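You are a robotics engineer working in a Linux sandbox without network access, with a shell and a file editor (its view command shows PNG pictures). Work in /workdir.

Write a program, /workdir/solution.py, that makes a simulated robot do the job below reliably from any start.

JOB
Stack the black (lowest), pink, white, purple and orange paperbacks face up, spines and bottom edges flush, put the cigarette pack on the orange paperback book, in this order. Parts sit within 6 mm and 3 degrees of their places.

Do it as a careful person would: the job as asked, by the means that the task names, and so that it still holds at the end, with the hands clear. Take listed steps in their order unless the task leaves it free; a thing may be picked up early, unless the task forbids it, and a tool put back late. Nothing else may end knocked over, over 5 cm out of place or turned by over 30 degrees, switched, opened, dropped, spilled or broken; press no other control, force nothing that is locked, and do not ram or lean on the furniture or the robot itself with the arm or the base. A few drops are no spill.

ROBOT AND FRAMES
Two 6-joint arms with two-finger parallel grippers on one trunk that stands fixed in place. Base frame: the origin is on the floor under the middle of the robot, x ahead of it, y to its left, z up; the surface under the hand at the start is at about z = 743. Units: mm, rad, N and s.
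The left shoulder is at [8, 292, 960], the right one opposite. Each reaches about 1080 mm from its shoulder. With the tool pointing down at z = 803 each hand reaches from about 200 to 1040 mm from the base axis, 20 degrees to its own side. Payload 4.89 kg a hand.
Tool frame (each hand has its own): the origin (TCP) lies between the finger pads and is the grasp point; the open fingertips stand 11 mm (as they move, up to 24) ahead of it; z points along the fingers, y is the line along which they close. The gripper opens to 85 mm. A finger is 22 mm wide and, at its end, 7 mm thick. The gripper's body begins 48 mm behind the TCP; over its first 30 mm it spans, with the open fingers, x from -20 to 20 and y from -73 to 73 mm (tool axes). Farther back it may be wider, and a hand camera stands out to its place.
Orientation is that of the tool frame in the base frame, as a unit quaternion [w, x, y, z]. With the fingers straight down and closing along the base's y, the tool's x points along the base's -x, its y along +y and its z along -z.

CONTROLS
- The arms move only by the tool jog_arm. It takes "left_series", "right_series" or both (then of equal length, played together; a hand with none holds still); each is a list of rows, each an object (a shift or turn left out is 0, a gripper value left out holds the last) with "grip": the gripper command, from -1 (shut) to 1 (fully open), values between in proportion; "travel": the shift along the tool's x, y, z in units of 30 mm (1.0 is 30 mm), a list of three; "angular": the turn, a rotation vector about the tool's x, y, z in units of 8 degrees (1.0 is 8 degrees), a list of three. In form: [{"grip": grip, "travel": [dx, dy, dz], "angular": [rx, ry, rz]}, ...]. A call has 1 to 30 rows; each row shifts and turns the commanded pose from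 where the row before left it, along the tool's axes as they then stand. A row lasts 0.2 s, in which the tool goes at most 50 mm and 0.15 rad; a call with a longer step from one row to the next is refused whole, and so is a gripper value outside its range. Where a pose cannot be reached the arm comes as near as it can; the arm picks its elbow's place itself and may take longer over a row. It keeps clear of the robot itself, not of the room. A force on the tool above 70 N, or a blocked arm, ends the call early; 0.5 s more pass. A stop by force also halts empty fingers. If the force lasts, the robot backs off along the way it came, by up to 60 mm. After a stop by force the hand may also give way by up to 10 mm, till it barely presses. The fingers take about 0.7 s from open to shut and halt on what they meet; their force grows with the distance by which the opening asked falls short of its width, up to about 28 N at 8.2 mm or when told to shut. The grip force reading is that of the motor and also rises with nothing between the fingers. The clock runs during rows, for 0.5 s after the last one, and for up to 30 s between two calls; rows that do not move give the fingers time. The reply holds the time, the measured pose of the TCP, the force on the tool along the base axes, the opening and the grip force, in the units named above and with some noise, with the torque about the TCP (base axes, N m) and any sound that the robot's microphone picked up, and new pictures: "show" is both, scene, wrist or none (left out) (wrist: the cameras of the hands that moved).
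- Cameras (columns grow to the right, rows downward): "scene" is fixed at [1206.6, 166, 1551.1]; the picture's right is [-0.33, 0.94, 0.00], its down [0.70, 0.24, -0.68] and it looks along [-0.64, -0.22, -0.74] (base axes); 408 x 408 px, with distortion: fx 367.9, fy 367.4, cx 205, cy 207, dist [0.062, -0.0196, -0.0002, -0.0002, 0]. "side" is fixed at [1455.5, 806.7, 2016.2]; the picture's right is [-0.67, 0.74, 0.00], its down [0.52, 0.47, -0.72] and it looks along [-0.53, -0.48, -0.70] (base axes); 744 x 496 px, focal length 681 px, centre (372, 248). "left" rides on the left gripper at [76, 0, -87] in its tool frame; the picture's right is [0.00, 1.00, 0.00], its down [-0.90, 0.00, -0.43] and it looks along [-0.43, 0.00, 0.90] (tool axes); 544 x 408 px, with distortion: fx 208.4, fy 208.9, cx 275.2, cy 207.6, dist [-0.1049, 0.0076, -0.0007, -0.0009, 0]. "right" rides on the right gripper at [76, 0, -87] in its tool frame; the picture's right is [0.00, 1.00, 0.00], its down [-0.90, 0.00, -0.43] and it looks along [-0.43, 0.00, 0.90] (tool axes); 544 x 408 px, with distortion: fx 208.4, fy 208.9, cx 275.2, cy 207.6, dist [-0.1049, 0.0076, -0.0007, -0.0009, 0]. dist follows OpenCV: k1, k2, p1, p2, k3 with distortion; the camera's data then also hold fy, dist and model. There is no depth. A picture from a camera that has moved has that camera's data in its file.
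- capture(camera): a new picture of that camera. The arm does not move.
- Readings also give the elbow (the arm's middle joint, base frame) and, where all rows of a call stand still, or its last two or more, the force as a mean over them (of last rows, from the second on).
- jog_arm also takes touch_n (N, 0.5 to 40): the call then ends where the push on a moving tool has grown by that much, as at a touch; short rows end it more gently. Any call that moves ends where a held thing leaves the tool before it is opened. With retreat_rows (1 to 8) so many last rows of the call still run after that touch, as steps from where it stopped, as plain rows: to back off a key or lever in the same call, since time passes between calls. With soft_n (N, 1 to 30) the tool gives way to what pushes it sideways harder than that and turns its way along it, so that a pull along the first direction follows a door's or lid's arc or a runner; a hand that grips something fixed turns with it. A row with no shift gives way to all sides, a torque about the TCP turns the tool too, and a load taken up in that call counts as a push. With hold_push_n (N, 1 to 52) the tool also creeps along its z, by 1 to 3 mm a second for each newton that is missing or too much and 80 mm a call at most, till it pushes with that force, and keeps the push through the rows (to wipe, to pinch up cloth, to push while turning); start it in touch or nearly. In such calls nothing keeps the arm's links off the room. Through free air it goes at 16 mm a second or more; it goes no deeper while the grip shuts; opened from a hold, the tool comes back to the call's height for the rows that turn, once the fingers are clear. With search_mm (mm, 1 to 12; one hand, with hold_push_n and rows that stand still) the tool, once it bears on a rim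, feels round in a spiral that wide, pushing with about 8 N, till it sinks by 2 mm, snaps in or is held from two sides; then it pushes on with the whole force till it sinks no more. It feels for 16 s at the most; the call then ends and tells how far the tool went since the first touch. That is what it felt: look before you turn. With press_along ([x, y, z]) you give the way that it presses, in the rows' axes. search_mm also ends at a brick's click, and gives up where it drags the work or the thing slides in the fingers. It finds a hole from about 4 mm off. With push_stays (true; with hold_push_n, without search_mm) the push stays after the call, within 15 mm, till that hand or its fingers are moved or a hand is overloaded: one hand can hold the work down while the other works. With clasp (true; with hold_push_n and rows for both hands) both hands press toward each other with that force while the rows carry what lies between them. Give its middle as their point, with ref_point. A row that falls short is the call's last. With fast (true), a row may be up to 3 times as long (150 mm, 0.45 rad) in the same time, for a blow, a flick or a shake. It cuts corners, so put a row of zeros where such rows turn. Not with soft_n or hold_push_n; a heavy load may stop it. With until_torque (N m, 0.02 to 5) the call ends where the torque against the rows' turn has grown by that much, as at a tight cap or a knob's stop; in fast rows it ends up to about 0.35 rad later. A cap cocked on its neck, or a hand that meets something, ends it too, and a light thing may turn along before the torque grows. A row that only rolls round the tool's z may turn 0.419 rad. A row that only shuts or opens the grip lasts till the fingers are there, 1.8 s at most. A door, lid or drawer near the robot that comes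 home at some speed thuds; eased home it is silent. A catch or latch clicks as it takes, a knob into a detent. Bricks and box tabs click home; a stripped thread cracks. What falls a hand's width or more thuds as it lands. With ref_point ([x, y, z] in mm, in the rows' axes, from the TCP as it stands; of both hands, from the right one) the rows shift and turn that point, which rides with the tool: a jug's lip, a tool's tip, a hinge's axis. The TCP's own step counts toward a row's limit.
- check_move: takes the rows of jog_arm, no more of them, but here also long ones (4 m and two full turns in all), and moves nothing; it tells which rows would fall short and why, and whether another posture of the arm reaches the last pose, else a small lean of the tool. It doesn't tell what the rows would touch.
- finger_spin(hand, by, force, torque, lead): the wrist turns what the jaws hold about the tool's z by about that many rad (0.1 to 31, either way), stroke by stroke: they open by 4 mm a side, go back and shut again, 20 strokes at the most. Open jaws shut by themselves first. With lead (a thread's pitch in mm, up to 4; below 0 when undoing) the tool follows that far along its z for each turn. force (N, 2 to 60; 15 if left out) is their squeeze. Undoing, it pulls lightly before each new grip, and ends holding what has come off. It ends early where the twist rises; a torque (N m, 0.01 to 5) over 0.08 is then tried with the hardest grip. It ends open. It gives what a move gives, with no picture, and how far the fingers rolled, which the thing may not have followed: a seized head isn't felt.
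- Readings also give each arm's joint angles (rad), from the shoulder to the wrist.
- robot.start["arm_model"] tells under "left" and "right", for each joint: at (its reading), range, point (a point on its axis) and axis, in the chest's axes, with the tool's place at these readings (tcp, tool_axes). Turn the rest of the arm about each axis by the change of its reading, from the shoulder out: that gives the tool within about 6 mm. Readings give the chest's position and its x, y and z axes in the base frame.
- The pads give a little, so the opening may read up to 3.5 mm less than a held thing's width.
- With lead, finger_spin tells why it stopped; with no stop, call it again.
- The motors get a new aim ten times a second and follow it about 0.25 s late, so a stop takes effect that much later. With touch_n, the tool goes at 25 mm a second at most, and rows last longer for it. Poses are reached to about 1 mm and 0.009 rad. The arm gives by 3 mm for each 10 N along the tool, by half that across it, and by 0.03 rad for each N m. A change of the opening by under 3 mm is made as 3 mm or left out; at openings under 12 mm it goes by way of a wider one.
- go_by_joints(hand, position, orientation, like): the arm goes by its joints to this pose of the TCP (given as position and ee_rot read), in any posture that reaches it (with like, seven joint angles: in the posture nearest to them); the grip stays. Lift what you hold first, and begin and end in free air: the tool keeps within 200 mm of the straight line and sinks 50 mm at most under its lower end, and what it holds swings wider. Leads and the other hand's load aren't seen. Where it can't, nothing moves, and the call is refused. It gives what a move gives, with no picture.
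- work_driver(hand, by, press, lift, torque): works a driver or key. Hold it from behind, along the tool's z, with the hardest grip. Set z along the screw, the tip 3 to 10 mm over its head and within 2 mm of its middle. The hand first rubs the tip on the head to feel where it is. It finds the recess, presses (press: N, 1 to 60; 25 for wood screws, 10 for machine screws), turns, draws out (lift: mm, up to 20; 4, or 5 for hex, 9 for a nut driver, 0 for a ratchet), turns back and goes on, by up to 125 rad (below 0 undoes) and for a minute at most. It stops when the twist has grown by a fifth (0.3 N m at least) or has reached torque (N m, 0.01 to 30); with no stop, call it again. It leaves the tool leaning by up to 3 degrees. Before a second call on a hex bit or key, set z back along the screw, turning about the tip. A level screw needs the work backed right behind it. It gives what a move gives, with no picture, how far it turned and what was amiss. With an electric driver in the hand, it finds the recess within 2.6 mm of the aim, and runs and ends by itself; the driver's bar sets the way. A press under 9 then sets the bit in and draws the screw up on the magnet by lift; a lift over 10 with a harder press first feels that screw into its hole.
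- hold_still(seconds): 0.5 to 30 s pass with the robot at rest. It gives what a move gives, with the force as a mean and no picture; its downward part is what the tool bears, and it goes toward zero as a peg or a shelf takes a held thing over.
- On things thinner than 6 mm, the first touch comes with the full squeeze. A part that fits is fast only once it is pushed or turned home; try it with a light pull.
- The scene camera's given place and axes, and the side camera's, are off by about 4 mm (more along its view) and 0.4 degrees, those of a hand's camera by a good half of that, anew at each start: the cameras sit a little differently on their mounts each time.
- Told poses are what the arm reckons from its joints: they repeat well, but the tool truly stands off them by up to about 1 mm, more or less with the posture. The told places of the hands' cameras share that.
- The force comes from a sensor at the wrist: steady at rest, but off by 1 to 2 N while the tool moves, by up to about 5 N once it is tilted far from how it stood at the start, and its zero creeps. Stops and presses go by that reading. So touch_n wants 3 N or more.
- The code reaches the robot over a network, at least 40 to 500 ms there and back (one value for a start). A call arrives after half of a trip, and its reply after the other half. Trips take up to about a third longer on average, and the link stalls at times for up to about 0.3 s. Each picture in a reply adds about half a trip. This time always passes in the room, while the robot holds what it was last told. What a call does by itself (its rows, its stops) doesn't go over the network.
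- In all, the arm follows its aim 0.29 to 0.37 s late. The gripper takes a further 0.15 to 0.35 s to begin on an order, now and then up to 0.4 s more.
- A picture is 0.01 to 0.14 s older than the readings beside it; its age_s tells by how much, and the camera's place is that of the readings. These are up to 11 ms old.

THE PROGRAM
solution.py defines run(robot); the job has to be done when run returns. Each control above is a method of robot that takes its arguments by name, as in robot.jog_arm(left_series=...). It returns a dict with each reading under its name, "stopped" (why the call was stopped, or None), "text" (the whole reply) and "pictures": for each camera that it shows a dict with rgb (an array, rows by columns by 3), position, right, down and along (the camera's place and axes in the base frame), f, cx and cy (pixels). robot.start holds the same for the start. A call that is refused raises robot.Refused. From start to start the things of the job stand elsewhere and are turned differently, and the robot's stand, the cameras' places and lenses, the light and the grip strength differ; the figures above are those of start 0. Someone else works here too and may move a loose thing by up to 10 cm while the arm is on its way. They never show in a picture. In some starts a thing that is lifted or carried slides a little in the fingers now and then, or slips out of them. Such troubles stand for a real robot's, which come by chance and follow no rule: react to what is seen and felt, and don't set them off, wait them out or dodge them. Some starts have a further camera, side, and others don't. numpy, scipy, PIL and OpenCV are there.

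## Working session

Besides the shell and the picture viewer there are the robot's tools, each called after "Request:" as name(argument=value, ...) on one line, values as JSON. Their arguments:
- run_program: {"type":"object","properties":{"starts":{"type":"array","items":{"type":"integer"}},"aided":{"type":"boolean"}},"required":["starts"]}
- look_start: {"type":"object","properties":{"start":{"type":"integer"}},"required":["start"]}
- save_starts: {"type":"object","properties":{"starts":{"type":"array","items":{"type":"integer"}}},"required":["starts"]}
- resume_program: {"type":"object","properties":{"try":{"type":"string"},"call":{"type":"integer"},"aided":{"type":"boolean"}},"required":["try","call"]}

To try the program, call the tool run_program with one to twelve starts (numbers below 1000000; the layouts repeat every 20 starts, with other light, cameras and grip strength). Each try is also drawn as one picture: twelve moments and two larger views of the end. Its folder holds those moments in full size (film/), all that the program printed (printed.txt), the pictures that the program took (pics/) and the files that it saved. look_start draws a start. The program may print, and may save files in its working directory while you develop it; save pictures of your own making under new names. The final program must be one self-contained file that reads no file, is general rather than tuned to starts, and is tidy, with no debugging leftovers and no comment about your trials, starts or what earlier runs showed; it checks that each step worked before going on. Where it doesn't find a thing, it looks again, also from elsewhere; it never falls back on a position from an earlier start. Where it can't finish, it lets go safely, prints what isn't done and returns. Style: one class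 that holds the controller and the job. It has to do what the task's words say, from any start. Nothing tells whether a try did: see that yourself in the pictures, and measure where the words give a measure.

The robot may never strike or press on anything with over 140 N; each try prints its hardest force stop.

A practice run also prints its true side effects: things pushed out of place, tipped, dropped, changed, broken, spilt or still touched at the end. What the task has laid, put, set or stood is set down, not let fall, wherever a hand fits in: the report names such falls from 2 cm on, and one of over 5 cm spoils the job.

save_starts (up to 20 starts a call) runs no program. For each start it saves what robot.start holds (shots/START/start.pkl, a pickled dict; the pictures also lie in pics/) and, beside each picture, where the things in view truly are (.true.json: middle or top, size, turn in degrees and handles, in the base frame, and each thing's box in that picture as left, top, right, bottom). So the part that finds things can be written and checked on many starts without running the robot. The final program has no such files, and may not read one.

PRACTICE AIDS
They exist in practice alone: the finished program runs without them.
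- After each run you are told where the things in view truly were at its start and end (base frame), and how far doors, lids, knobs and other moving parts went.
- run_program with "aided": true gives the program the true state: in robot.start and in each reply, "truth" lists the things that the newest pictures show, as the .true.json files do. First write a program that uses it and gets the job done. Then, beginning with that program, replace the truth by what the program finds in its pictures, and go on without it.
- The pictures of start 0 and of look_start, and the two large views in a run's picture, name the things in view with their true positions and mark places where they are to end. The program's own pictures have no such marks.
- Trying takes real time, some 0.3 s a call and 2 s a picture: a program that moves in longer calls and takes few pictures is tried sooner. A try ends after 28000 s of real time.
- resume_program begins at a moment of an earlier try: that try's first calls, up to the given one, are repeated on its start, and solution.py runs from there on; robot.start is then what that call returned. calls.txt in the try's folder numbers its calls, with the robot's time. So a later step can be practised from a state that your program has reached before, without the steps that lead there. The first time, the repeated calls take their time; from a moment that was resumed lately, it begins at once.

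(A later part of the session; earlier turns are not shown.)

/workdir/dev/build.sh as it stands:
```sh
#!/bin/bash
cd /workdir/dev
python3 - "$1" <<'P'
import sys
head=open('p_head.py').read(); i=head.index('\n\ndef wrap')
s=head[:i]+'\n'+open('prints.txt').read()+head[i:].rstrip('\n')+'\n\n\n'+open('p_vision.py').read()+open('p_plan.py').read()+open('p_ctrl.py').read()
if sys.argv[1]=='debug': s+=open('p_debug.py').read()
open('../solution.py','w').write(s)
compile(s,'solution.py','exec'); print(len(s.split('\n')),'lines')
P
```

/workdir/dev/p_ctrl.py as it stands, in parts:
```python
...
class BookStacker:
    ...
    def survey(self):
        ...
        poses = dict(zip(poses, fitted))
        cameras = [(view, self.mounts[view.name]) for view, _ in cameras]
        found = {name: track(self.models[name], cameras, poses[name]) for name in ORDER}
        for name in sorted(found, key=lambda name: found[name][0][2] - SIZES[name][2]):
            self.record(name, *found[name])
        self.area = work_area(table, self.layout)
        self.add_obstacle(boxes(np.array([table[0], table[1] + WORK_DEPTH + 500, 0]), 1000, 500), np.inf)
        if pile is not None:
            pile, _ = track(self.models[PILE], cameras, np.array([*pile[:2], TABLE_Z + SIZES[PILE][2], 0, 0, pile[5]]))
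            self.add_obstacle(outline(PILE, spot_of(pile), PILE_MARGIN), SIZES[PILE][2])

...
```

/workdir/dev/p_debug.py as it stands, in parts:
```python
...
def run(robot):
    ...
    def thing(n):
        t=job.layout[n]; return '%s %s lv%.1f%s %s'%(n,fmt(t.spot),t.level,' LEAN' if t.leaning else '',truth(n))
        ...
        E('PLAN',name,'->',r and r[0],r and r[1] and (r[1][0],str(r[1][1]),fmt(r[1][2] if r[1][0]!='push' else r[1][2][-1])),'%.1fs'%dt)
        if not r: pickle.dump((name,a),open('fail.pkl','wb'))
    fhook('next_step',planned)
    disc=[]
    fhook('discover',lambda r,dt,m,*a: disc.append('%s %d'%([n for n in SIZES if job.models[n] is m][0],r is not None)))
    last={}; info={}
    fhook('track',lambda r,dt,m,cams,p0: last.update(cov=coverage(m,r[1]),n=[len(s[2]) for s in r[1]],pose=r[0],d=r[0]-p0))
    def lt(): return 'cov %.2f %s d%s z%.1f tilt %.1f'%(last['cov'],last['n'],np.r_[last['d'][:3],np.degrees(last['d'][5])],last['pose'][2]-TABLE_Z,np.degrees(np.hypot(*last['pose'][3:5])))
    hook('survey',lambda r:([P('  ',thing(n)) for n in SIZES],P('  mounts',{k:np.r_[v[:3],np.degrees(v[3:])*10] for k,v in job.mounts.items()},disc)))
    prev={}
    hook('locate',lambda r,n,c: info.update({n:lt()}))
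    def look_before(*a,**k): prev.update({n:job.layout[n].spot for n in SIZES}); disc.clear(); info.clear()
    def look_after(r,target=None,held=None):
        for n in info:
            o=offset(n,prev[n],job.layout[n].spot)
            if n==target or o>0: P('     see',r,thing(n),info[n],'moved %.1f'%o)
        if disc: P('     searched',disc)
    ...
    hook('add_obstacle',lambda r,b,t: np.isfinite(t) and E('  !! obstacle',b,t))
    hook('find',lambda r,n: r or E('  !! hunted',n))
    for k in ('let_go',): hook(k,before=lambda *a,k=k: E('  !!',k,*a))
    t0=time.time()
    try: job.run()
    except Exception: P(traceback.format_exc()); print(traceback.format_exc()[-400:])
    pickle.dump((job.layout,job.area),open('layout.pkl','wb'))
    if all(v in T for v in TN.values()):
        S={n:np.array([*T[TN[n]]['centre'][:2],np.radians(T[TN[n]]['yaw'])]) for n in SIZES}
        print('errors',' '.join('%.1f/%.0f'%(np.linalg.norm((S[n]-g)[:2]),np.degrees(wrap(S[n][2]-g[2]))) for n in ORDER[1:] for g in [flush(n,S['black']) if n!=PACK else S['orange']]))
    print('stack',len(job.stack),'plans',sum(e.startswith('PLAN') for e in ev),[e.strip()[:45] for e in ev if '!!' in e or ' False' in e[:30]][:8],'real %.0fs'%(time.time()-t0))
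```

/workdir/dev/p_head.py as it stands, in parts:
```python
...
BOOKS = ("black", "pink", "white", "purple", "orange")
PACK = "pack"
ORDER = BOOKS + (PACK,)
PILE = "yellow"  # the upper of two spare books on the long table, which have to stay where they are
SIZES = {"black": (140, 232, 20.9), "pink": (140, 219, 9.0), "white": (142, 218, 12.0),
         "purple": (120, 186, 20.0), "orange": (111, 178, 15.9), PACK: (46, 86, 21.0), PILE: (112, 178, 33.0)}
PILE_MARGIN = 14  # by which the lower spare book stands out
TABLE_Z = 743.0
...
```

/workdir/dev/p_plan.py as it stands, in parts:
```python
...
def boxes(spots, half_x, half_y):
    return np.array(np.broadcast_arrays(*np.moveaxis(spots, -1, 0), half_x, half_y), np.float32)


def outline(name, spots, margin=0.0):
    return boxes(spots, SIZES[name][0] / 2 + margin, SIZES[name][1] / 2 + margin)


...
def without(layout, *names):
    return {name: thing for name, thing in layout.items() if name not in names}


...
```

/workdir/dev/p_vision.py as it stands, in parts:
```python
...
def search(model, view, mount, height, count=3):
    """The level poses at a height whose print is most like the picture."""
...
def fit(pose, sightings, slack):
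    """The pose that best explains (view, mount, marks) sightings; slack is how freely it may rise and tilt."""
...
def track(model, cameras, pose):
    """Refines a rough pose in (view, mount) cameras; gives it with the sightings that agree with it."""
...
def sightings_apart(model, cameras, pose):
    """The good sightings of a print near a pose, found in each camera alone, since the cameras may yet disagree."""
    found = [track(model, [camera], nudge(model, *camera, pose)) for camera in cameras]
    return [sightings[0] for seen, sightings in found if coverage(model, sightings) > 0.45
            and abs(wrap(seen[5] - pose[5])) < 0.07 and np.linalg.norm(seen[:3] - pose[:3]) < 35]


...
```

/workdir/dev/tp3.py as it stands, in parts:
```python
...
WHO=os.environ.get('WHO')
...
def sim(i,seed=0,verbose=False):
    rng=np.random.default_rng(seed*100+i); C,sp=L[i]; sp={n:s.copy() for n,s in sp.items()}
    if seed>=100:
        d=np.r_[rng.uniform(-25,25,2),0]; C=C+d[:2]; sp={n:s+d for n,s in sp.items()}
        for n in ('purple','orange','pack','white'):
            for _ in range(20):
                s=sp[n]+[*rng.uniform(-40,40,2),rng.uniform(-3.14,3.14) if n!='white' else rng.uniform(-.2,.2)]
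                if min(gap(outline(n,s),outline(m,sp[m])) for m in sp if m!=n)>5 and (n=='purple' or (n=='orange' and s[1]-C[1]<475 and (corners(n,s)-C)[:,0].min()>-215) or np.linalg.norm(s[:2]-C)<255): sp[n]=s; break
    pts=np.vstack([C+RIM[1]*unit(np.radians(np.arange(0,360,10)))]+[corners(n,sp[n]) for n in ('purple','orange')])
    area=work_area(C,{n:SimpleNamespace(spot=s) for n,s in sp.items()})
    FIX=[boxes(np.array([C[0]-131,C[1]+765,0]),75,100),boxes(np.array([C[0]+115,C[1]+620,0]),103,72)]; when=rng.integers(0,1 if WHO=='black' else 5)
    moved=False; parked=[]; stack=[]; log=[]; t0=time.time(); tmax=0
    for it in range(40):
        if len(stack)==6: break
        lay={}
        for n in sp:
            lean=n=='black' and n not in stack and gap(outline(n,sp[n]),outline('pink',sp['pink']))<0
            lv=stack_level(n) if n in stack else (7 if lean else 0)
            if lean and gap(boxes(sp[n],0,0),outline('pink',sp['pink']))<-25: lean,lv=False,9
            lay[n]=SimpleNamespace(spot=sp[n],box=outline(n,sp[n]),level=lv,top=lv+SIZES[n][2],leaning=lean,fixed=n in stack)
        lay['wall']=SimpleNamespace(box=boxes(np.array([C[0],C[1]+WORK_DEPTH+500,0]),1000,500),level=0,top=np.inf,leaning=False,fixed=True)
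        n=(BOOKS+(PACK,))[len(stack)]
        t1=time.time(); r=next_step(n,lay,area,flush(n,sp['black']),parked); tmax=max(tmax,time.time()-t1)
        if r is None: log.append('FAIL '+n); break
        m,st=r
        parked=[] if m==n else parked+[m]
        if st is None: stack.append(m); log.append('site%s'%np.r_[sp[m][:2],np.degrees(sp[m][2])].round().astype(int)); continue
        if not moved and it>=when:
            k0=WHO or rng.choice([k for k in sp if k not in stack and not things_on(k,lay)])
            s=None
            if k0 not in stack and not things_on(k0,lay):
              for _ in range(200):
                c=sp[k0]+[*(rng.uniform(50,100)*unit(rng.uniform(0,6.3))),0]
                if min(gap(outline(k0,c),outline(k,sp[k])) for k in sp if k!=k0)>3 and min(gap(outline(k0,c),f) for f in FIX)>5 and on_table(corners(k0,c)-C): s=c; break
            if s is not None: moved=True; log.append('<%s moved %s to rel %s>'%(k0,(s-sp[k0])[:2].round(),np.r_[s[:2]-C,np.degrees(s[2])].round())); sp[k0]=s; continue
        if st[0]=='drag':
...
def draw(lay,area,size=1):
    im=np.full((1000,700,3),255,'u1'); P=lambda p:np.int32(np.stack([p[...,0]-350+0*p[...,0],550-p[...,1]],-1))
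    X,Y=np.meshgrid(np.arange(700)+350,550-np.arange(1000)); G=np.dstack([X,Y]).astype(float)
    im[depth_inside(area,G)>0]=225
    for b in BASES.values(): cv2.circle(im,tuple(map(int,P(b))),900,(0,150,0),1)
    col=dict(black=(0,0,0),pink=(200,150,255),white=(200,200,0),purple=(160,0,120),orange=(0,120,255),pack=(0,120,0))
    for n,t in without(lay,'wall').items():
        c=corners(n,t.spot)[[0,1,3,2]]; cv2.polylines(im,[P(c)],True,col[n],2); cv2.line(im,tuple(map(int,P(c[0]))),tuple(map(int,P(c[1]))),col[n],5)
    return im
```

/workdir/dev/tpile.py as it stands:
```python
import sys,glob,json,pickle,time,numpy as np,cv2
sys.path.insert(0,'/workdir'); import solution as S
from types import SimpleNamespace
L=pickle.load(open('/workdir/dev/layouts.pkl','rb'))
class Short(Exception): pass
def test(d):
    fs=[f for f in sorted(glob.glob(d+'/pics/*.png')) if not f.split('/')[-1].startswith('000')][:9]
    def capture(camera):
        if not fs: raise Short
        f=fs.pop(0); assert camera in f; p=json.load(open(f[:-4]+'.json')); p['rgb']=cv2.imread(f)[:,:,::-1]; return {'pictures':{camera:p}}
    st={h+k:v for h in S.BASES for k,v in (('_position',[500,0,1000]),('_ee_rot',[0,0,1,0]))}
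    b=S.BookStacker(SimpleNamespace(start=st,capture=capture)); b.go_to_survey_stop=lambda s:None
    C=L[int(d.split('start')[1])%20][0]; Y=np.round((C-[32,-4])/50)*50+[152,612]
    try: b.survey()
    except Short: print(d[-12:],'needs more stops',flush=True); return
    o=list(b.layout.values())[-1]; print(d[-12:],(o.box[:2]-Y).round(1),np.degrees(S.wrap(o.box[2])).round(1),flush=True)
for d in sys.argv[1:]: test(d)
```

```bash
cd /workdir/dev; python3 - <<'P'
s=open('p_ctrl.py').read()
old='''            pile, _ = track(self.models[PILE], cameras, np.array([*pile[:2], TABLE_Z + SIZES[PILE][2], 0, 0, pile[5]]))
'''
new='''            pile, sightings = track(self.models[PILE], cameras, pile)
            pile = fit(np.array([*pile[:2], TABLE_Z + SIZES[PILE][2], 0, 0, pile[5]]), sightings, 0.01)
'''
assert old in s; open('p_ctrl.py','w').write(s.replace(old,new))
s=open('p_debug.py').read()
s=s.replace("thing(n)) for n in SIZES","thing(n)) for n in ORDER").replace("job.layout[n].spot for n in SIZES","job.layout[n].spot for n in ORDER").replace("['yaw'])]) for n in SIZES}","['yaw'])]) for n in ORDER}")
open('p_debug.py','w').write(s)
P
grep -n SIZES p_debug.py; bash build.sh final
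(python3 tpile.py ../runs/034_start61[38] ../runs/030_start* ../runs/021_start* > /tmp/a.txt 2>&1 & python3 tpile.py ../runs/031_start* ../runs/022_start* > /tmp/b.txt 2>&1; wait); cat /tmp/a.txt /tmp/b.txt | paste - -
```

```text
58:    fhook('discover',lambda r,dt,m,*a: disc.append('%s %d'%([n for n in SIZES if job.models[n] is m][0],r is not None)))
1548 lines
Still running in the background as job /tmp/bash_jobs.1000/f4aa549becfb (pid 10698).
```

```bash
cd /workdir/dev; cat /tmp/a.txt /tmp/b.txt | paste - -; python3 - <<'P'
s=open('tp3.py').read()
old="        n=(BOOKS+(PACK,))[len(stack)]\n"
new="        lay['pile']=SimpleNamespace(box=outline(PILE,np.array([*Y,np.radians(86.3)]),PILE_MARGIN),level=0,top=33,leaning=False,fixed=True)\n"+old
s=s.replace(old,new).replace("    if seed>=100:\n","    Y=np.round((C-[32,-4])/50)*50+[150,612]\n    if seed>=100:\n")
s=s.replace("boxes(np.array([C[0]+115,C[1]+620,0]),103,72)]","outline(PILE,np.array([*Y,np.radians(94)]),4)]").replace("if not moved and it>=when:","if WHO!='none' and not moved and it>=when:").replace("without(lay,'wall').items()","without(lay,'wall','pile').items()")
open('tp3.py','w').write(s)
P
(WHO=none python3 tp3.py 0 6 0 1 2 3 4 5 7 8 9 > /tmp/a.txt 2>&1 & WHO=none python3 tp3.py 0 10 11 12 13 14 15 16 17 18 19 > /tmp/b.txt 2>&1; wait); cat /tmp/a.txt /tmp/b.txt
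```

```text
034_start613 [-22.4  15. ] 74.9	034_start618 [ 1.7 -0.9] 85.8
030_start500 [ 0.6 -0.2] 86.0	030_start501 [-3.3 -1.3] 86.4
030_start503 [-4.5 -0.2] 86.2	030_start505 [ 0.6 -4.1] 86.1
030_start508 [-3.1 -0.3] 86.1	030_start510 [ 0.5 -0.8] 86.1
030_start512 [-2.5 -0.2] 86.3	030_start516 [-2.6  1. ] 86.3
030_start517 [-3.4  0.6] 86.5	030_start519 [-0.2 -1.2] 86.1
021_start300 [-0.9  0.3] 86.1	021_start301 [-2.6  1. ] 86.2
021_start302 [-1.9 -0.1] 86.3	021_start303 [-5.2 -2.9] 86.3
021_start304 [-1.5 -0.7] 86.5	021_start305 [-1.3 -0.8] 86.0
021_start306 [5.8 3.8] 86.2	021_start307 [0.2 2.7] 86.0
021_start308 [-3.5  0.3] 86.1	021_start309 [-11.5  -9.8] 86.3
031_start502 [-3.3 -0.5] 86.4	031_start504 [-2.8  0.8] 86.4
031_start506 [-3.  -0.1] 86.4	031_start507 [-1.2  0.6] 86.0
031_start509 needs more stops	031_start511 [-2.4  0. ] 86.8
031_start513 [-0.7  1.1] 85.2	031_start514 [-0.8  0.1] 86.0
031_start515 [-0.8  3.5] 86.3	031_start518 [-1.2 -4.7] 86.2
022_start310 [-1.5  0.2] 86.2	022_start311 [-0.9  0.3] 86.3
022_start312 [-1.1 -1.8] 86.2	022_start313 [-1.8  7.2] 86.2
022_start314 [-0.2  0.3] 86.1	022_start315 [0.2 0. ] 86.5
022_start316 [-2.5 -0.9] 86.5	022_start317 [-3.6  2.1] 86.4
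022_start318 [-3.5  2.1] 86.3	022_start319 [-1.7  1.3] 86.1
6 0 OK 17 60s/10s pa:li0[-22 -21   0] pa:li3[-30 190 -45] bl:ro1[148  31  34] pu:li3[-74   6   0] bl:ri3[-68 -58  21] pi:C3(-37>-14) bl:ri2[-128  107    0] site[ 705 -147  148] pi:S3(-14>-32) wh:S3(-26>-32) pu:S0(0>57) pa:C0[580 100] or:lo2[45 -6 10] or:li0[-101  -22    0] or:lo2[73  8 17] or:li0[-158 -127   48] or:S0(-20>57) pa:S1[ 729 -136]
0 0 OK 8 34s/8s pa:C1[800  80] bl:ro1[262 160  45] bl:ri2[-140  135    0] site[ 749 -138  144] pi:S3(-31>-36) wh:S3(-13>-36) pu:S0(2>53) or:S0(-22>53) pa:S1[ 774 -129]
1 0 OK 8 40s/14s pa:C0[820 200] bl:ro1[195 144  58] bl:C3(-17>44) site[760 -40 225] pi:S3(-26>44) wh:S3(-19>44) pu:S2(5>-45) or:S2(3>-45) pa:S0[754 -13]
2 0 OK 11 42s/13s bl:ro1[159 102  45] bl:ri3[ -38 -110   17] bl:ri1[ 14 104  24] site[ 865 -146  192] pi:S3(-22>12) wh:S3(-14>12) pu:C0(-12>29) pu:S3(-60>12) or:li2[-54 -53   0] or:S3(36>12) pa:C0[780  40] pa:S1[ 874 -121]
3 0 OK 8 18s/6s bl:ro1[220  95  58] bl:ri2[-52  31  14] site[ 786 -118  162] pi:S3(-39>-18) wh:S3(-29>-18) pu:C0(0>29) pu:S3(-60>-18) or:S3(-54>-18) pa:S0[ 807 -101]
4 0 OK 9 31s/11s pu:C1(-4>-45) bl:ro2[129 276 -45] site[ 724 -108   43] pi:ri3[-90 -79 -28] pi:S0(19>-47) wh:ro0[107 -58 -28] wh:S0(39>-47) pu:S1(-45>42) or:S0(-18>-47) pa:S1[ 729 -134]
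5 0 OK 8 31s/13s pa:C0[840 200] bl:ro2[ 75 256 -39] site[766 -37  54] pi:S0(53>-35) wh:S0(62>-35) pu:S0(-14>-35) or:li0[-24 -84   0] or:S0(-6>-35) pa:S0[776 -61]
7 0 OK 8 28s/10s pa:C0[840 280] bl:ro2[120 234 -39] site[777  -3  43] pi:S0(42>-47) wh:S0(67>-47) pu:S0(4>-47) or:li2[-131 -266   72] or:S1(-72>42) pa:S0[781 -29]
8 0 OK 10 23s/8s bl:ro1[132 111  41] bl:ri2[-46  18  10] site[ 753 -157  168] pi:S3(-13>-12) wh:S3(-22>-12) pu:C0(-3>45) pu:S3(-45>-12) or:li2[-14   0   0] or:li3[ -8 -45   0] or:S3(0>-12) pa:S0[ 772 -138]
9 0 OK 11 50s/14s bl:ro1[156  80  41] pi:ri3[ -33 -130   19] bl:ri2[-225  148    0] site[ 714 -137  146] pi:ri2[-64   9  14] pi:S3(8>-33) wh:S3(-31>-33) pu:S3(-78>-33) or:DRAGl[-11 -40] or:lo0[ 84 -30   0] or:S3(-12>-33) pa:S0[ 738 -127]
10 9.8
10 0 OK 11 53s/12s pu:C1(-6>-29) bl:ro1[249 106  65] bl:ri2[-83  33  13] bl:C3(-13>44) site[600  59 225] pi:S3(-42>44) wh:S3(-26>44) pu:C1(-29>-45) pu:S2(44>-45) or:li2[ -3 -32   0] or:S2(0>-45) pa:S0[594  86]
11 0 OK 11 76s/27s pa:C1[440  60] bl:ro1[219 155  65] bl:ri2[-71  18  17] site[ 812 -194  183] pi:S3(-29>2) wh:ro0[ 42 -14   6] wh:S3(-16>2) pu:S3(36>2) or:li1[ 37 -63  17] or:C0(-44>29) or:S3(-60>2) pa:S1[ 825 -171]
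12 0 OK 9 46s/13s pa:li3[-69 287 -72] bl:ro1[234 138   0] bl:ri2[-132  162   30] site[758 -56 144] pi:S3(-16>-35) wh:S3(-14>-35) pu:S0(-12>54) or:li1[  14 -229   55] or:S0(-52>54) pa:S0[783 -46]
13 0 OK 15 122s/24s pu:lo0[ 54  -1 -14] pu:lo1[ 91 156 -26] bl:ro2[ 41 275 -41] pi:ri2[-69  26   0] pi:C3(-28>30) bl:ri0[ -30 -243   58] bl:ri2[-102  123   38] site[ 734 -167  157] pi:S3(30>-22) wh:S3(-31>-22) pu:li3[-99 -91   0] pu:S3(-40>-22) or:li2[ -73 -159  -41] or:S3(36>-22) pa:li2[-61 138   0] pa:S0[ 756 -152]
14 0 OK 9 19s/8s wh:C3(-19>30) bl:ri2[-176  255   45] site[ 504 -134  147] pi:S3(-29>-33) wh:S3(30>-33) pu:C1(4>45) pu:S0(-45>56) or:S0(-2>56) pa:li3[-75  11   0] pa:S1[ 529 -123]
15 0 OK 14 115s/26s bl:ro1[127  43  31] wh:ri2[-53  25  14] pa:li3[-30  29  10] pi:ro1[ 41 117   0] bl:ri3[ -86 -102   31] bl:ri2[-177   14   26] bl:C3(9>60) site[ 641 -260  240] pi:S3(-27>60) wh:S3(-10>60) pu:S2(2>-29) or:li3[ -7 -44   0] or:S3(-8>60) pa:ri0[-65 -83   0] pa:S1[ 629 -236]
16 0 OK 10 53s/12s bl:ro1[173  42  41] bl:ro1[15  9  0] bl:ri2[-21  19   0] bl:C0(41>45) site[680 -21 135] pi:S3(-39>-45) wh:S0(49>45) pu:S0(-17>45) or:li2[ -22 -159  -38] or:S3(56>-45) pa:S1[706 -15]
17 0 OK 9 23s/7s bl:ro1[224 125  62] bl:ri2[-59  24  14] site[ 759 -166  170] pi:S3(-34>-9) wh:S3(-21>-9) pu:C0(4>29) pu:S3(-60>-9) or:C2(-2>-29) or:S3(60>-9) pa:S1[ 777 -146]
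18 0 OK 11 36s/11s bl:ro1[210 168  65] bl:ri2[-69  16  17] site[808 -97 185] pi:S3(-26>4) wh:S3(-22>4) pu:C0(-9>29) pu:S3(-60>4) or:DRAGl[  0 -31] or:li1[-67 -29 -17] or:C2(5>-29) or:S3(60>4) pa:S0[821 -74]
19 0 OK 8 27s/10s bl:ro1[199  94  52] bl:ri2[-35  23  -6] site[ 746 -123  142] pi:S3(-32>-37) wh:S3(-16>-37) pu:S0(12>52) or:li0[-21 -84  13] or:S0(-5>52) pa:S1[ 771 -114]
10 10.7
```

```bash
cd /workdir/dev; python3 - <<'P'
s=open('p_ctrl.py').read()
old='''            pile, sightings = track(self.models[PILE], cameras, pile)
            pile = fit(np.array([*pile[:2], TABLE_Z + SIZES[PILE][2], 0, 0, pile[5]]), sightings, 0.01)
'''
new='''            pile = np.array([*pile[:2], TABLE_Z + SIZES[PILE][2], 0, 0, pile[5]])
            pile = fit(pile, sightings_apart(self.models[PILE], cameras, pile), 0.01)
'''
assert old in s; open('p_ctrl.py','w').write(s.replace(old,new))
P
bash build.sh final
(python3 tpile.py ../runs/034_start61[38] ../runs/021_start30[369] > /tmp/a.txt 2>&1 & python3 tpile.py ../runs/022_start313 ../runs/031_start51[138] ../runs/035_start608 > /tmp/b.txt 2>&1; wait); cat /tmp/a.txt /tmp/b.txt
```

```text
1548 lines
034_start613 [-0.6  1.3] 85.9
034_start618 [ 1.7 -0.9] 85.8
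021_start303 [-4.7 -2.7] 86.9
021_start306 [ 1.3 -0.4] 86.3
021_start309 [-1.7 -0.6] 86.1
022_start313 [-2.2  1.4] 86.3
031_start511 [-2.5 -0.8] 86.4
031_start513 [-1.5  0.9] 86.1
031_start518 [-0.8  2.8] 86.1
035_start608 [-2.1 -0.3] 86.1
```

```bash
cd /workdir/dev; (for s in 1 2; do WHO=orange python3 tp3.py $s 2 6 8 9 11 12 13 16 18 4; done > /tmp/c.txt 2>&1 & for s in 3 4; do WHO=orange python3 tp3.py $s 2 6 8 9 11 12 13 16 18 5; done > /tmp/d.txt 2>&1; wait); cat /tmp/c.txt /tmp/d.txt | python3 -c "
import sys,re
for l in sys.stdin:
    m=re.search('<.*>',l); print(' '.join(l.split()[:5]), (re.search('<orange[^>]*>',l) or [''])[0], ' '.join(re.findall(r'or:\S+(?:\[[^\]]*\])?|FAIL \w+$',re.sub(r'\[ +','[',re.sub(r'(?<=\d) +(?=-?\d)',',',l)))))"
```

```text
Still running in the background as job /tmp/bash_jobs.1000/c88fa1cd4ddc (pid 11008).
```

```bash
cat /tmp/bash_jobs.1000/c88fa1cd4ddc/stdout | cut -c1-330
```

```text
2 1 OK 13 65s/16s <orange moved [78. -2.] to rel [ -26.  459. -144.]> or:li3[28,-52,0] or:li2[-86,-77,0] or:S3(35>12)
6 1 OK 17 68s/10s <orange moved [-34. -40.] to rel [ -8. 401.  -6.]> or:li1[-40,-130,-19] or:C1(-25>45) or:S0(-45>2)
8 1 OK 11 33s/8s <orange moved [ 4. 67.] to rel [-64. 518. 179.]> or:DRAGl[-28,-16] or:li3[-18,-100,0] or:S3(0>-11)
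9 1 OK 11 57s/14s <orange moved [-72. -21.] to rel [-153.  458.  168.]> or:li3[-20,-57,0] or:S3(-11>-34)
11 1 OK 12 45s/11s <orange moved [ 88. -16.] to rel [-27. 453.  29.]> or:li1[55,-86,24] or:C0(-37>29) or:S3(-60>4)
12 1 OK 12 46s/10s <orange moved [45. 24.] to rel [-58. 495. -17.]> or:lo2[137,-63,0] or:lo2[56,-20,0] or:li0[-285,-68,72] or:S0(-32>60)
13 1 OK 16 71s/12s <orange moved [73.  1.] to rel [  43.  453. -102.]> or:li1[-122,9,0] or:li2[-9,-150,34] or:S1(-65>50)
16 1 OK 13 41s/8s <orange moved [29. 59.] to rel [-64. 523. -85.]> or:DRAGl[0,-36] or:DRAGl[0,-43] or:C2(4>-29) or:S3(60>-60)
18 1 OK 13 38s/10s <orange moved [74. 18.] to rel [ 82. 464. -67.]> or:DRAGl[0,-39] or:DRAGl[-11,-41] or:li1[-83,-34,-21] or:C2(3>-29) or:S3(60>4)
4 1 OK 11 27s/10s <orange moved [-74.  45.] to rel [-107.  496.   72.]> or:li0[-14,-58,-14] or:S1(57>42)
10 12.9  
2 2 OK 14 46s/9s <orange moved [-27.  80.] to rel [-131.  541. -144.]> or:DRAGl[0,-40] or:li2[-37,-29,-10] or:li3[18,-58,0] or:S3(26>6)
6 2 OK 14 52s/9s <orange moved [-50. -30.] to rel [-24. 411.  -6.]> or:lo1[57,-225,55] or:S0(-41>56)
8 2 OK 9 22s/9s <orange moved [-46. -34.] to rel [-114.  417.  179.]> or:S3(0>-10)
9 2 OK 12 40s/12s <orange moved [ 87. -30.] to rel [  6. 449. 168.]> or:li2[-72,13,-17] or:lo0[97,-73,0] or:S3(-28>-34)
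11 2 OK 15 61s/11s <orange moved [17. 67.] to rel [-98. 536.  29.]> or:DRAGl[0,-38] or:li0[-24,-19,0] or:li1[30,-53,14] or:lo1[268,-93,69] or:S3(-67>30)
12 2 OK 13 30s/7s <orange moved [41. 79.] to rel [-62. 550. -17.]> or:DRAGl[-26,-26] or:DRAGl[-31,-31] or:li1[-50,-108,-28] or:C2(45>-45) or:S3(44>6)
13 2 OK 15 97s/18s <orange moved [-71.  48.] to rel [-101.  500. -102.]> or:li2[-65,-145,-38] or:S3(40>-23)
16 2 OK 11 37s/9s <orange moved [-52.  24.] to rel [-145.  488.  -85.]> or:li2[-82,-281,-43] or:S3(51>-45)
18 2 OK 11 27s/9s <orange moved [ -7. -56.] to rel [  1. 390. -67.]> or:li1[-40,-21,-10] or:C2(12>-29) or:S3(60>6)
4 2 OK 12 25s/8s <orange moved [-8. 52.] to rel [-41. 503.  72.]> or:DRAGl[-10,-36] or:lo1[66,-31,0] or:S0(-18>-47)
10 12.6  
2 3 OK 12 52s/14s <orange moved [ 54. -12.] to rel [ -50.  449. -144.]> or:li2[-80,-43,-13] or:S3(24>4)
6 3 OK 16 60s/11s <orange moved [-55.  -5.] to rel [-29. 436.  -6.]> or:lo2[179,-39,0] or:li0[-272,-108,72] or:S0(-24>58)
8 3 OK 9 21s/7s <orange moved [ 60. -36.] to rel [ -8. 415. 179.]> or:S3(0>-11)
9 3 OK 14 59s/13s <orange moved [-20.  57.] to rel [-101.  536.  168.]> or:DRAGl[-10,-36] or:lo0[16,-5,0] or:DRAGl[-8,-31] or:li3[-2,-55,0] or:S3(-11>-34)
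11 3 OK 15 59s/14s <orange moved [56. 64.] to rel [-59. 533.  29.]> or:DRAGl[-10,-38] or:DRAGl[0,-33] or:li0[-97,-64,28] or:C0(-33>45) or:S3(-45>30)
12 3 OK 10 35s/7s <orange moved [-48. -17.] to rel [-151.  454.  -17.]> or:li1[-1,-203,48] or:S0(-59>54)
13 3 OK 16 102s/18s <orange moved [-21. -51.] to rel [ -51.  401. -102.]> or:li2[-57,-138,-34] or:S3(42>-23)
16 3 OK 10 27s/7s <orange moved [ 51. -11.] to rel [-42. 453. -85.]> or:li1[-102,-22,15] or:S1(-69>47)
18 3 OK 10 28s/7s <orange moved [ 85. -25.] to rel [ 93. 421. -67.]> or:lo2[22,-55,14] or:S1(-53>59)
5 3 OK 11 37s/11s <orange moved [69. 36.] to rel [ 40. 484.  83.]> or:DRAGl[-8,-32] or:li3[-90,-1,0] or:li0[-19,-74,0] or:S0(-6>-35)
10 12.3  
2 4 OK 12 35s/11s <orange moved [ 16. -58.] to rel [ -88.  403. -144.]> or:li2[-35,-23,-6] or:S3(28>11)
6 4 OK 18 64s/9s <orange moved [-14. -70.] to rel [ 12. 371.  -6.]> or:lo1[48,-213,52] or:S0(-44>12)
8 4 OK 11 27s/6s <orange moved [-49.  86.] to rel [-117.  537.  179.]> or:DRAGl[0,-41] or:li3[-13,-88,0] or:S3(0>-10)
9 4 OK 12 48s/12s <orange moved [-28.  45.] to rel [-109.  524.  168.]> or:DRAGl[-9,-32] or:li3[-20,-89,0] or:S3(-11>-33)
11 4 OK 12 47s/10s <orange moved [ 69. -54.] to rel [-46. 415.  29.]> or:lo1[54,-88,24] or:C0(-36>29) or:S3(-60>0)
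12 4 OK 12 31s/9s <orange moved [ 26. -59.] to rel [-77. 412. -17.]> or:lo2[93,-16,0] or:li0[-127,59,0] or:li1[-10,-205,48] or:S0(-60>54)
13 4 OK 31 249s/22s <orange moved [ 28. -96.] to rel [  -2.  356. -102.]> or:li1[-75,8,0] or:lo3[222,-20,0] or:li1[-208,18,0] or:C2(-12>60) or:S1(-29>62)
16 4 OK 11 32s/6s <orange moved [-52. -15.] to rel [-145.  449.  -85.]> or:C2(4>-29) or:S3(60>-45)
18 4 OK 12 20s/7s <orange moved [ 26. -51.] to rel [ 34. 395. -67.]> or:li1[-84,-35,-21] or:C2(2>-29) or:S3(60>3)
5 4 OK 8 24s/9s <orange moved [-45. -23.] to rel [-74. 425.  83.]> or:S0(-6>-34)
10 13.9  
```

```bash
cd /workdir; awk 'length>120' solution.py | wc -l; grep -n "def survey" -A42 solution.py; grep -n "^PILE\|^SIZES" -A1 solution.py
```

```text
0
1103:    def survey(self):
1104-        """Finds the table and all things, and calibrates the cameras on them."""
1105-        cameras, poses, table = [], {}, None
1106-        for count, stop in enumerate(SURVEY, 1):
1107-            self.go_to_survey_stop(stop)
1108-            fresh = self.take_pictures()
1109-            cameras += fresh
1110-            table = find_table(cameras)
1111-            for name, model in self.models.items():
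1112-                if name not in poses:
1113-                    pose = discover(model, fresh, [TABLE_Z + SIZES[name][2]])
1114-                    if pose is not None:
1115-                        poses[name] = pose
1116-            if count >= 3 and table is not None and len(poses) == len(SIZES):
1117-                break
1118-        missing = [self.title(name) for name in ORDER if name not in poses] + ["table"] * (table is None)
1119-        if missing:
1120-            raise RuntimeError("not found: " + ", ".join(missing))
1121-        things, pile = [], poses.pop(PILE, None)
1122-        for name, pose in poses.items():
1123-            alone = all(gap(outline(name, spot_of(pose)), outline(other, spot_of(poses[other]))) > -15
1124-                        for other in ORDER if other != name)
1125-            pose = np.array([*pose[:2], TABLE_Z + SIZES[name][2], 0, 0, pose[5]]) if alone else pose
1126-            things.append((pose, alone, sightings_apart(self.models[name], cameras, pose)))
1127-        self.mounts, fitted = calibrate(things)
1128-        poses = dict(zip(poses, fitted))
1129-        cameras = [(view, self.mounts[view.name]) for view, _ in cameras]
1130-        found = {name: track(self.models[name], cameras, poses[name]) for name in ORDER}
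1131-        for name in sorted(found, key=lambda name: found[name][0][2] - SIZES[name][2]):
1132-            self.record(name, *found[name])
1133-        self.area = work_area(table, self.layout)
1134-        self.add_obstacle(boxes(np.array([table[0], table[1] + WORK_DEPTH + 500, 0]), 1000, 500), np.inf)
1135-        if pile is not None:
1136-            pile = np.array([*pile[:2], TABLE_Z + SIZES[PILE][2], 0, 0, pile[5]])
1137-            pile = fit(pile, sightings_apart(self.models[PILE], cameras, pile), 0.01)
1138-            self.add_obstacle(outline(PILE, spot_of(pile), PILE_MARGIN), SIZES[PILE][2])
1139-
1140-    def add_obstacle(self, box, top):
1141-        obstacle = SimpleNamespace(box=box, level=0, top=top, leaning=False, fixed=True)
1142-        self.layout[f"obstacle {len(self.layout)}"] = obstacle
1143-
1144-    def hover(self, name, stances_over):
1145-        """Brings the hands over a thing and looks at it; tells whether it is still as planned for.
25:PILE = "yellow"  # the upper of two spare books on the long table, which have to stay where they are
26:SIZES = {"black": (140, 232, 20.9), "pink": (140, 219, 9.0), "white": (142, 218, 12.0),
27-         "purple": (120, 186, 20.0), "orange": (111, 178, 15.9), PACK: (46, 86, 21.0), PILE: (112, 178, 33.0)}
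28:PILE_MARGIN = 14  # by which the lower spare book stands out
29-TABLE_Z = 743.0
```

Request:
run_program(starts=[608,511,702,706,709,711,712,713,715,718])

```text
start 608: the program ran to its end; ended at 451 s after 259 calls; force stops 0; side effects: none; picture: runs/036_start608/film.png
truly, at the start (base frame, mm): black paperback book middle [667.0, -286.0, 755.0], turned 117.0 degrees; pale pink paperback book middle [578.0, -219.0, 745.0], turned 167.0 degrees; white paperback book middle [410.0, -109.0, 746.0], turned 157.0 degrees; purple paperback book middle [556.0, 121.0, 748.0], turned 87.0 degrees; orange paperback book middle [568.0, 343.0, 747.0], turned 179.0 degrees; cigarette pack middle [856.0, 43.0, 753.0], turned -144.0 degrees; cover of the black paperback book middle [667.0, -286.0, 771.0], turned to -0.0 degrees (shut 0.0, open 180.0); front half of the black paperback book middle [667.0, -286.0, 765.0], turned to -0.0 degrees (shut 0.0, open 180.0); cover of the purple paperback book middle [556.0, 121.0, 762.0], turned to -0.0 degrees (shut 0.0, open 180.0); front half of the purple paperback book middle [556.0, 121.0, 757.0], turned to -0.0 degrees (shut 0.0, open 180.0); cover of the pale pink paperback book middle [578.0, -219.0, 751.0], turned to -0.0 degrees (shut 0.0, open 180.0); front half of the pale pink paperback book middle [578.0, -219.0, 749.0], turned to -0.0 degrees (shut 0.0, open 180.0); cover of the orange paperback book middle [568.0, 343.0, 758.0], turned to -0.0 degrees (shut 0.0, open 180.0); front half of the orange paperback book middle [568.0, 343.0, 754.0], turned to -0.0 degrees (shut 0.0, open 180.0); cover of the white paperback book middle [410.0, -109.0, 754.0], turned to -0.0 degrees (shut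 0.0, open 180.0); front half of the white paperback book middle [410.0, -109.0, 751.0], turned to -0.0 degrees (shut 0.0, open 180.0)
truly, at the end (base frame, mm): black paperback book middle [758.0, -156.0, 748.0], turned 168.0 degrees; pale pink paperback book middle [759.0, -150.0, 766.0], turned 168.0 degrees; white paperback book middle [758.0, -149.0, 776.0], turned 168.0 degrees; purple paperback book middle [772.0, -136.0, 790.0], turned 168.0 degrees; orange paperback book middle [777.0, -133.0, 809.0], turned 168.0 degrees; cigarette pack middle [778.0, -132.0, 831.0], turned 168.0 degrees; wooden book rack middle [505.0, 660.0, 808.0], turned 180.0 degrees; cigarette pack lid middle [770.0, -173.0, 834.0], turned to -0.0 degrees (shut 0.0, open 150.0); cover of the yellow paperback book middle [752.0, 512.0, 775.0], turned to -0.0 degrees (shut 0.0, open 180.0); front half of the yellow paperback book middle [752.0, 512.0, 772.0], turned to -0.0 degrees (shut 0.0, open 180.0); yellow paperback book middle [752.0, 512.0, 765.0], turned 86.0 degrees; cover of the blue paperback book middle [750.0, 515.0, 760.0], turned to -0.0 degrees (shut 0.0, open 180.0); front half of the blue paperback book middle [750.0, 515.0, 756.0], turned to -0.0 degrees (shut 0.0, open 180.0); blue paperback book middle [750.0, 515.0, 747.0], turned 94.0 degrees; cover of the white paperback book middle [758.0, -149.0, 784.0], turned to -0.0 degrees (shut 0.0, open 180.0); front half of the white paperback book middle [758.0, -149.0, 781.0], turned to -0.0 degrees (shut 0.0, open 180.0)
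truly, parts that move: cover of the black paperback book turns from 0 (shut) to 180 (open) degrees: -0 at the start, -0 to -0 on the way, -0 at the end; front half of the black paperback book turns from 0 (shut) to 180 (open) degrees: -0 at the start, -0 to -0 on the way, -0 at the end; cover of the purple paperback book turns from 0 (shut) to 180 (open) degrees: -0 at the start, -0 to -0 on the way, -0 at the end; front half of the purple paperback book turns from 0 (shut) to 180 (open) degrees: -0 at the start, -0 to -0 on the way, -0 at the end; cover of the pale pink paperback book turns from 0 (shut) to 180 (open) degrees: -0 at the start, -0 to -0 on the way, -0 at the end; front half of the pale pink paperback book turns from 0 (shut) to 180 (open) degrees: -0 at the start, -0 to -0 on the way, -0 at the end; cover of the orange paperback book turns from 0 (shut) to 180 (open) degrees: -0 at the start, -0 to -0 on the way, -0 at the end; front half of the orange paperback book turns from 0 (shut) to 180 (open) degrees: -0 at the start, -0 to -0 on the way, -0 at the end

start 511: the program ran to its end; ended at 569 s after 298 calls; force stops 0; side effects: none; picture: runs/036_start511/film.png
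truly, at the start (base frame, mm): black paperback book middle [664.0, -367.0, 755.0], turned 100.0 degrees; pale pink paperback book middle [598.0, -278.0, 745.0], turned 150.0 degrees; white paperback book middle [410.0, -158.0, 746.0], turned 157.0 degrees; purple paperback book middle [637.0, 31.0, 748.0], turned -143.0 degrees; orange paperback book middle [521.0, 313.0, 747.0], turned 29.0 degrees; cigarette pack middle [871.0, -84.0, 753.0], turned -38.0 degrees; cover of the black paperback book middle [664.0, -367.0, 771.0], turned to -0.0 degrees (shut 0.0, open 180.0); front half of the black paperback book middle [664.0, -367.0, 765.0], turned to -0.0 degrees (shut 0.0, open 180.0); cover of the purple paperback book middle [637.0, 31.0, 762.0], turned to -0.0 degrees (shut 0.0, open 180.0); front half of the purple paperback book middle [637.0, 31.0, 757.0], turned to -0.0 degrees (shut 0.0, open 180.0); cover of the pale pink paperback book middle [598.0, -278.0, 751.0], turned to -0.0 degrees (shut 0.0, open 180.0); front half of the pale pink paperback book middle [598.0, -278.0, 749.0], turned to -0.0 degrees (shut 0.0, open 180.0); cover of the orange paperback book middle [521.0, 313.0, 758.0], turned to -0.0 degrees (shut 0.0, open 180.0); front half of the orange paperback book middle [521.0, 313.0, 754.0], turned to -0.0 degrees (shut 0.0, open 180.0); cover of the white paperback book middle [410.0, -158.0, 754.0], turned to -0.0 degrees (shut 0.0, open 180.0); front half of the white paperback book middle [410.0, -158.0, 751.0], turned to -0.0 degrees (shut 0.0, open 180.0)
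truly, at the end (base frame, mm): black paperback book middle [720.0, 0.0, 748.0], turned 136.0 degrees; pale pink paperback book middle [724.0, 4.0, 766.0], turned 135.0 degrees; white paperback book middle [724.0, 5.0, 776.0], turned 135.0 degrees; purple paperback book middle [743.0, 9.0, 790.0], turned 135.0 degrees; orange paperback book middle [748.0, 10.0, 809.0], turned 137.0 degrees; cigarette pack middle [750.0, 11.0, 831.0], turned 136.0 degrees; wooden book rack middle [505.0, 610.0, 808.0], turned -180.0 degrees; book middle [515.0, 685.0, 857.0], turned 90.0 degrees; cover of the yellow paperback book middle [752.0, 462.0, 775.0], turned to -0.0 degrees (shut 0.0, open 180.0); front half of the yellow paperback book middle [752.0, 462.0, 772.0], turned to -0.0 degrees (shut 0.0, open 180.0); yellow paperback book middle [752.0, 462.0, 765.0], turned 86.0 degrees; cover of the blue paperback book middle [750.0, 465.0, 760.0], turned to -0.0 degrees (shut 0.0, open 180.0); front half of the blue paperback book middle [750.0, 465.0, 756.0], turned to -0.0 degrees (shut 0.0, open 180.0); blue paperback book middle [750.0, 465.0, 747.0], turned 94.0 degrees; cigarette pack lid middle [721.0, -19.0, 834.0], turned to -0.0 degrees (shut 0.0, open 150.0)
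truly, parts that move: cover of the black paperback book turns from 0 (shut) to 180 (open) degrees: -0 at the start, -0 to -0 on the way, -0 at the end; front half of the black paperback book turns from 0 (shut) to 180 (open) degrees: -0 at the start, -0 to -0 on the way, -0 at the end; cover of the purple paperback book turns from 0 (shut) to 180 (open) degrees: -0 at the start, -0 to -0 on the way, -0 at the end; front half of the purple paperback book turns from 0 (shut) to 180 (open) degrees: -0 at the start, -0 to -0 on the way, -0 at the end; cover of the pale pink paperback book turns from 0 (shut) to 180 (open) degrees: -0 at the start, -0 to -0 on the way, -0 at the end; front half of the pale pink paperback book turns from 0 (shut) to 180 (open) degrees: -0 at the start, -0 to -0 on the way, -0 at the end; cover of the orange paperback book turns from 0 (shut) to 180 (open) degrees: -0 at the start, -0 to -0 on the way, -0 at the end; front half of the orange paperback book turns from 0 (shut) to 180 (open) degrees: -0 at the start, -0 to -0 on the way, -0 at the end

start 702: the program ran to its end; ended at 471 s after 247 calls; force stops 0; side effects: none; picture: runs/036_start702/film.png
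truly, at the start (base frame, mm): black paperback book middle [729.0, -242.0, 755.0], turned 108.0 degrees; pale pink paperback book middle [652.0, -163.0, 745.0], turned 158.0 degrees; white paperback book middle [463.0, -63.0, 746.0], turned 165.0 degrees; purple paperback book middle [651.0, 176.0, 748.0], turned 78.0 degrees; orange paperback book middle [580.0, 413.0, 747.0], turned -144.0 degrees; cigarette pack middle [870.0, 63.0, 753.0], turned 149.0 degrees; cover of the purple paperback book middle [651.0, 176.0, 762.0], turned to -0.0 degrees (shut 0.0, open 180.0); front half of the purple paperback book middle [651.0, 176.0, 757.0], turned to -0.0 degrees (shut 0.0, open 180.0); cover of the orange paperback book middle [580.0, 413.0, 758.0], turned to -0.0 degrees (shut 0.0, open 180.0); front half of the orange paperback book middle [580.0, 413.0, 754.0], turned to -0.0 degrees (shut 0.0, open 180.0); cover of the black paperback book middle [730.0, -242.0, 771.0], turned to -0.0 degrees (shut 0.0, open 180.0); front half of the black paperback book middle [730.0, -242.0, 765.0], turned to -0.0 degrees (shut 0.0, open 180.0); cover of the pale pink paperback book middle [652.0, -163.0, 751.0], turned to -0.0 degrees (shut 0.0, open 180.0); front half of the pale pink paperback book middle [652.0, -163.0, 749.0], turned to -0.0 degrees (shut 0.0, open 180.0); cover of the yellow paperback book middle [802.0, 562.0, 775.0], turned to -0.0 degrees (shut 0.0, open 180.0); front half of the yellow paperback book middle [802.0, 562.0, 772.0], turned to -0.0 degrees (shut 0.0, open 180.0)
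truly, at the end (base frame, mm): black paperback book middle [725.0, -74.0, 748.0], turned 138.0 degrees; pale pink paperback book middle [728.0, -69.0, 766.0], turned 138.0 degrees; white paperback book middle [729.0, -69.0, 776.0], turned 137.0 degrees; purple paperback book middle [748.0, -61.0, 790.0], turned 138.0 degrees; orange paperback book middle [753.0, -65.0, 809.0], turned 138.0 degrees; cigarette pack middle [753.0, -63.0, 831.0], turned 138.0 degrees; cigarette pack lid middle [726.0, -94.0, 834.0], turned to -0.0 degrees (shut 0.0, open 150.0); wooden book rack middle [555.0, 710.0, 808.0], turned 180.0 degrees; cover of the white paperback book middle [729.0, -69.0, 784.0], turned to -0.0 degrees (shut 0.0, open 180.0); front half of the white paperback book middle [729.0, -69.0, 781.0], turned to -0.0 degrees (shut 0.0, open 180.0); cover of the orange paperback book middle [753.0, -65.0, 820.0], turned to -0.0 degrees (shut 0.0, open 180.0); cover of the black paperback book middle [725.0, -74.0, 763.0], turned to -0.0 degrees (shut 0.0, open 180.0); front half of the orange paperback book middle [753.0, -65.0, 816.0], turned to -0.0 degrees (shut 0.0, open 180.0); cover of the pale pink paperback book middle [728.0, -69.0, 772.0], turned to -0.0 degrees (shut 0.0, open 180.0); front half of the pale pink paperback book middle [728.0, -69.0, 770.0], turned to -0.0 degrees (shut 0.0, open 180.0); front half of the black paperback book middle [725.0, -74.0, 758.0], turned to -0.0 degrees (shut 0.0, open 180.0)
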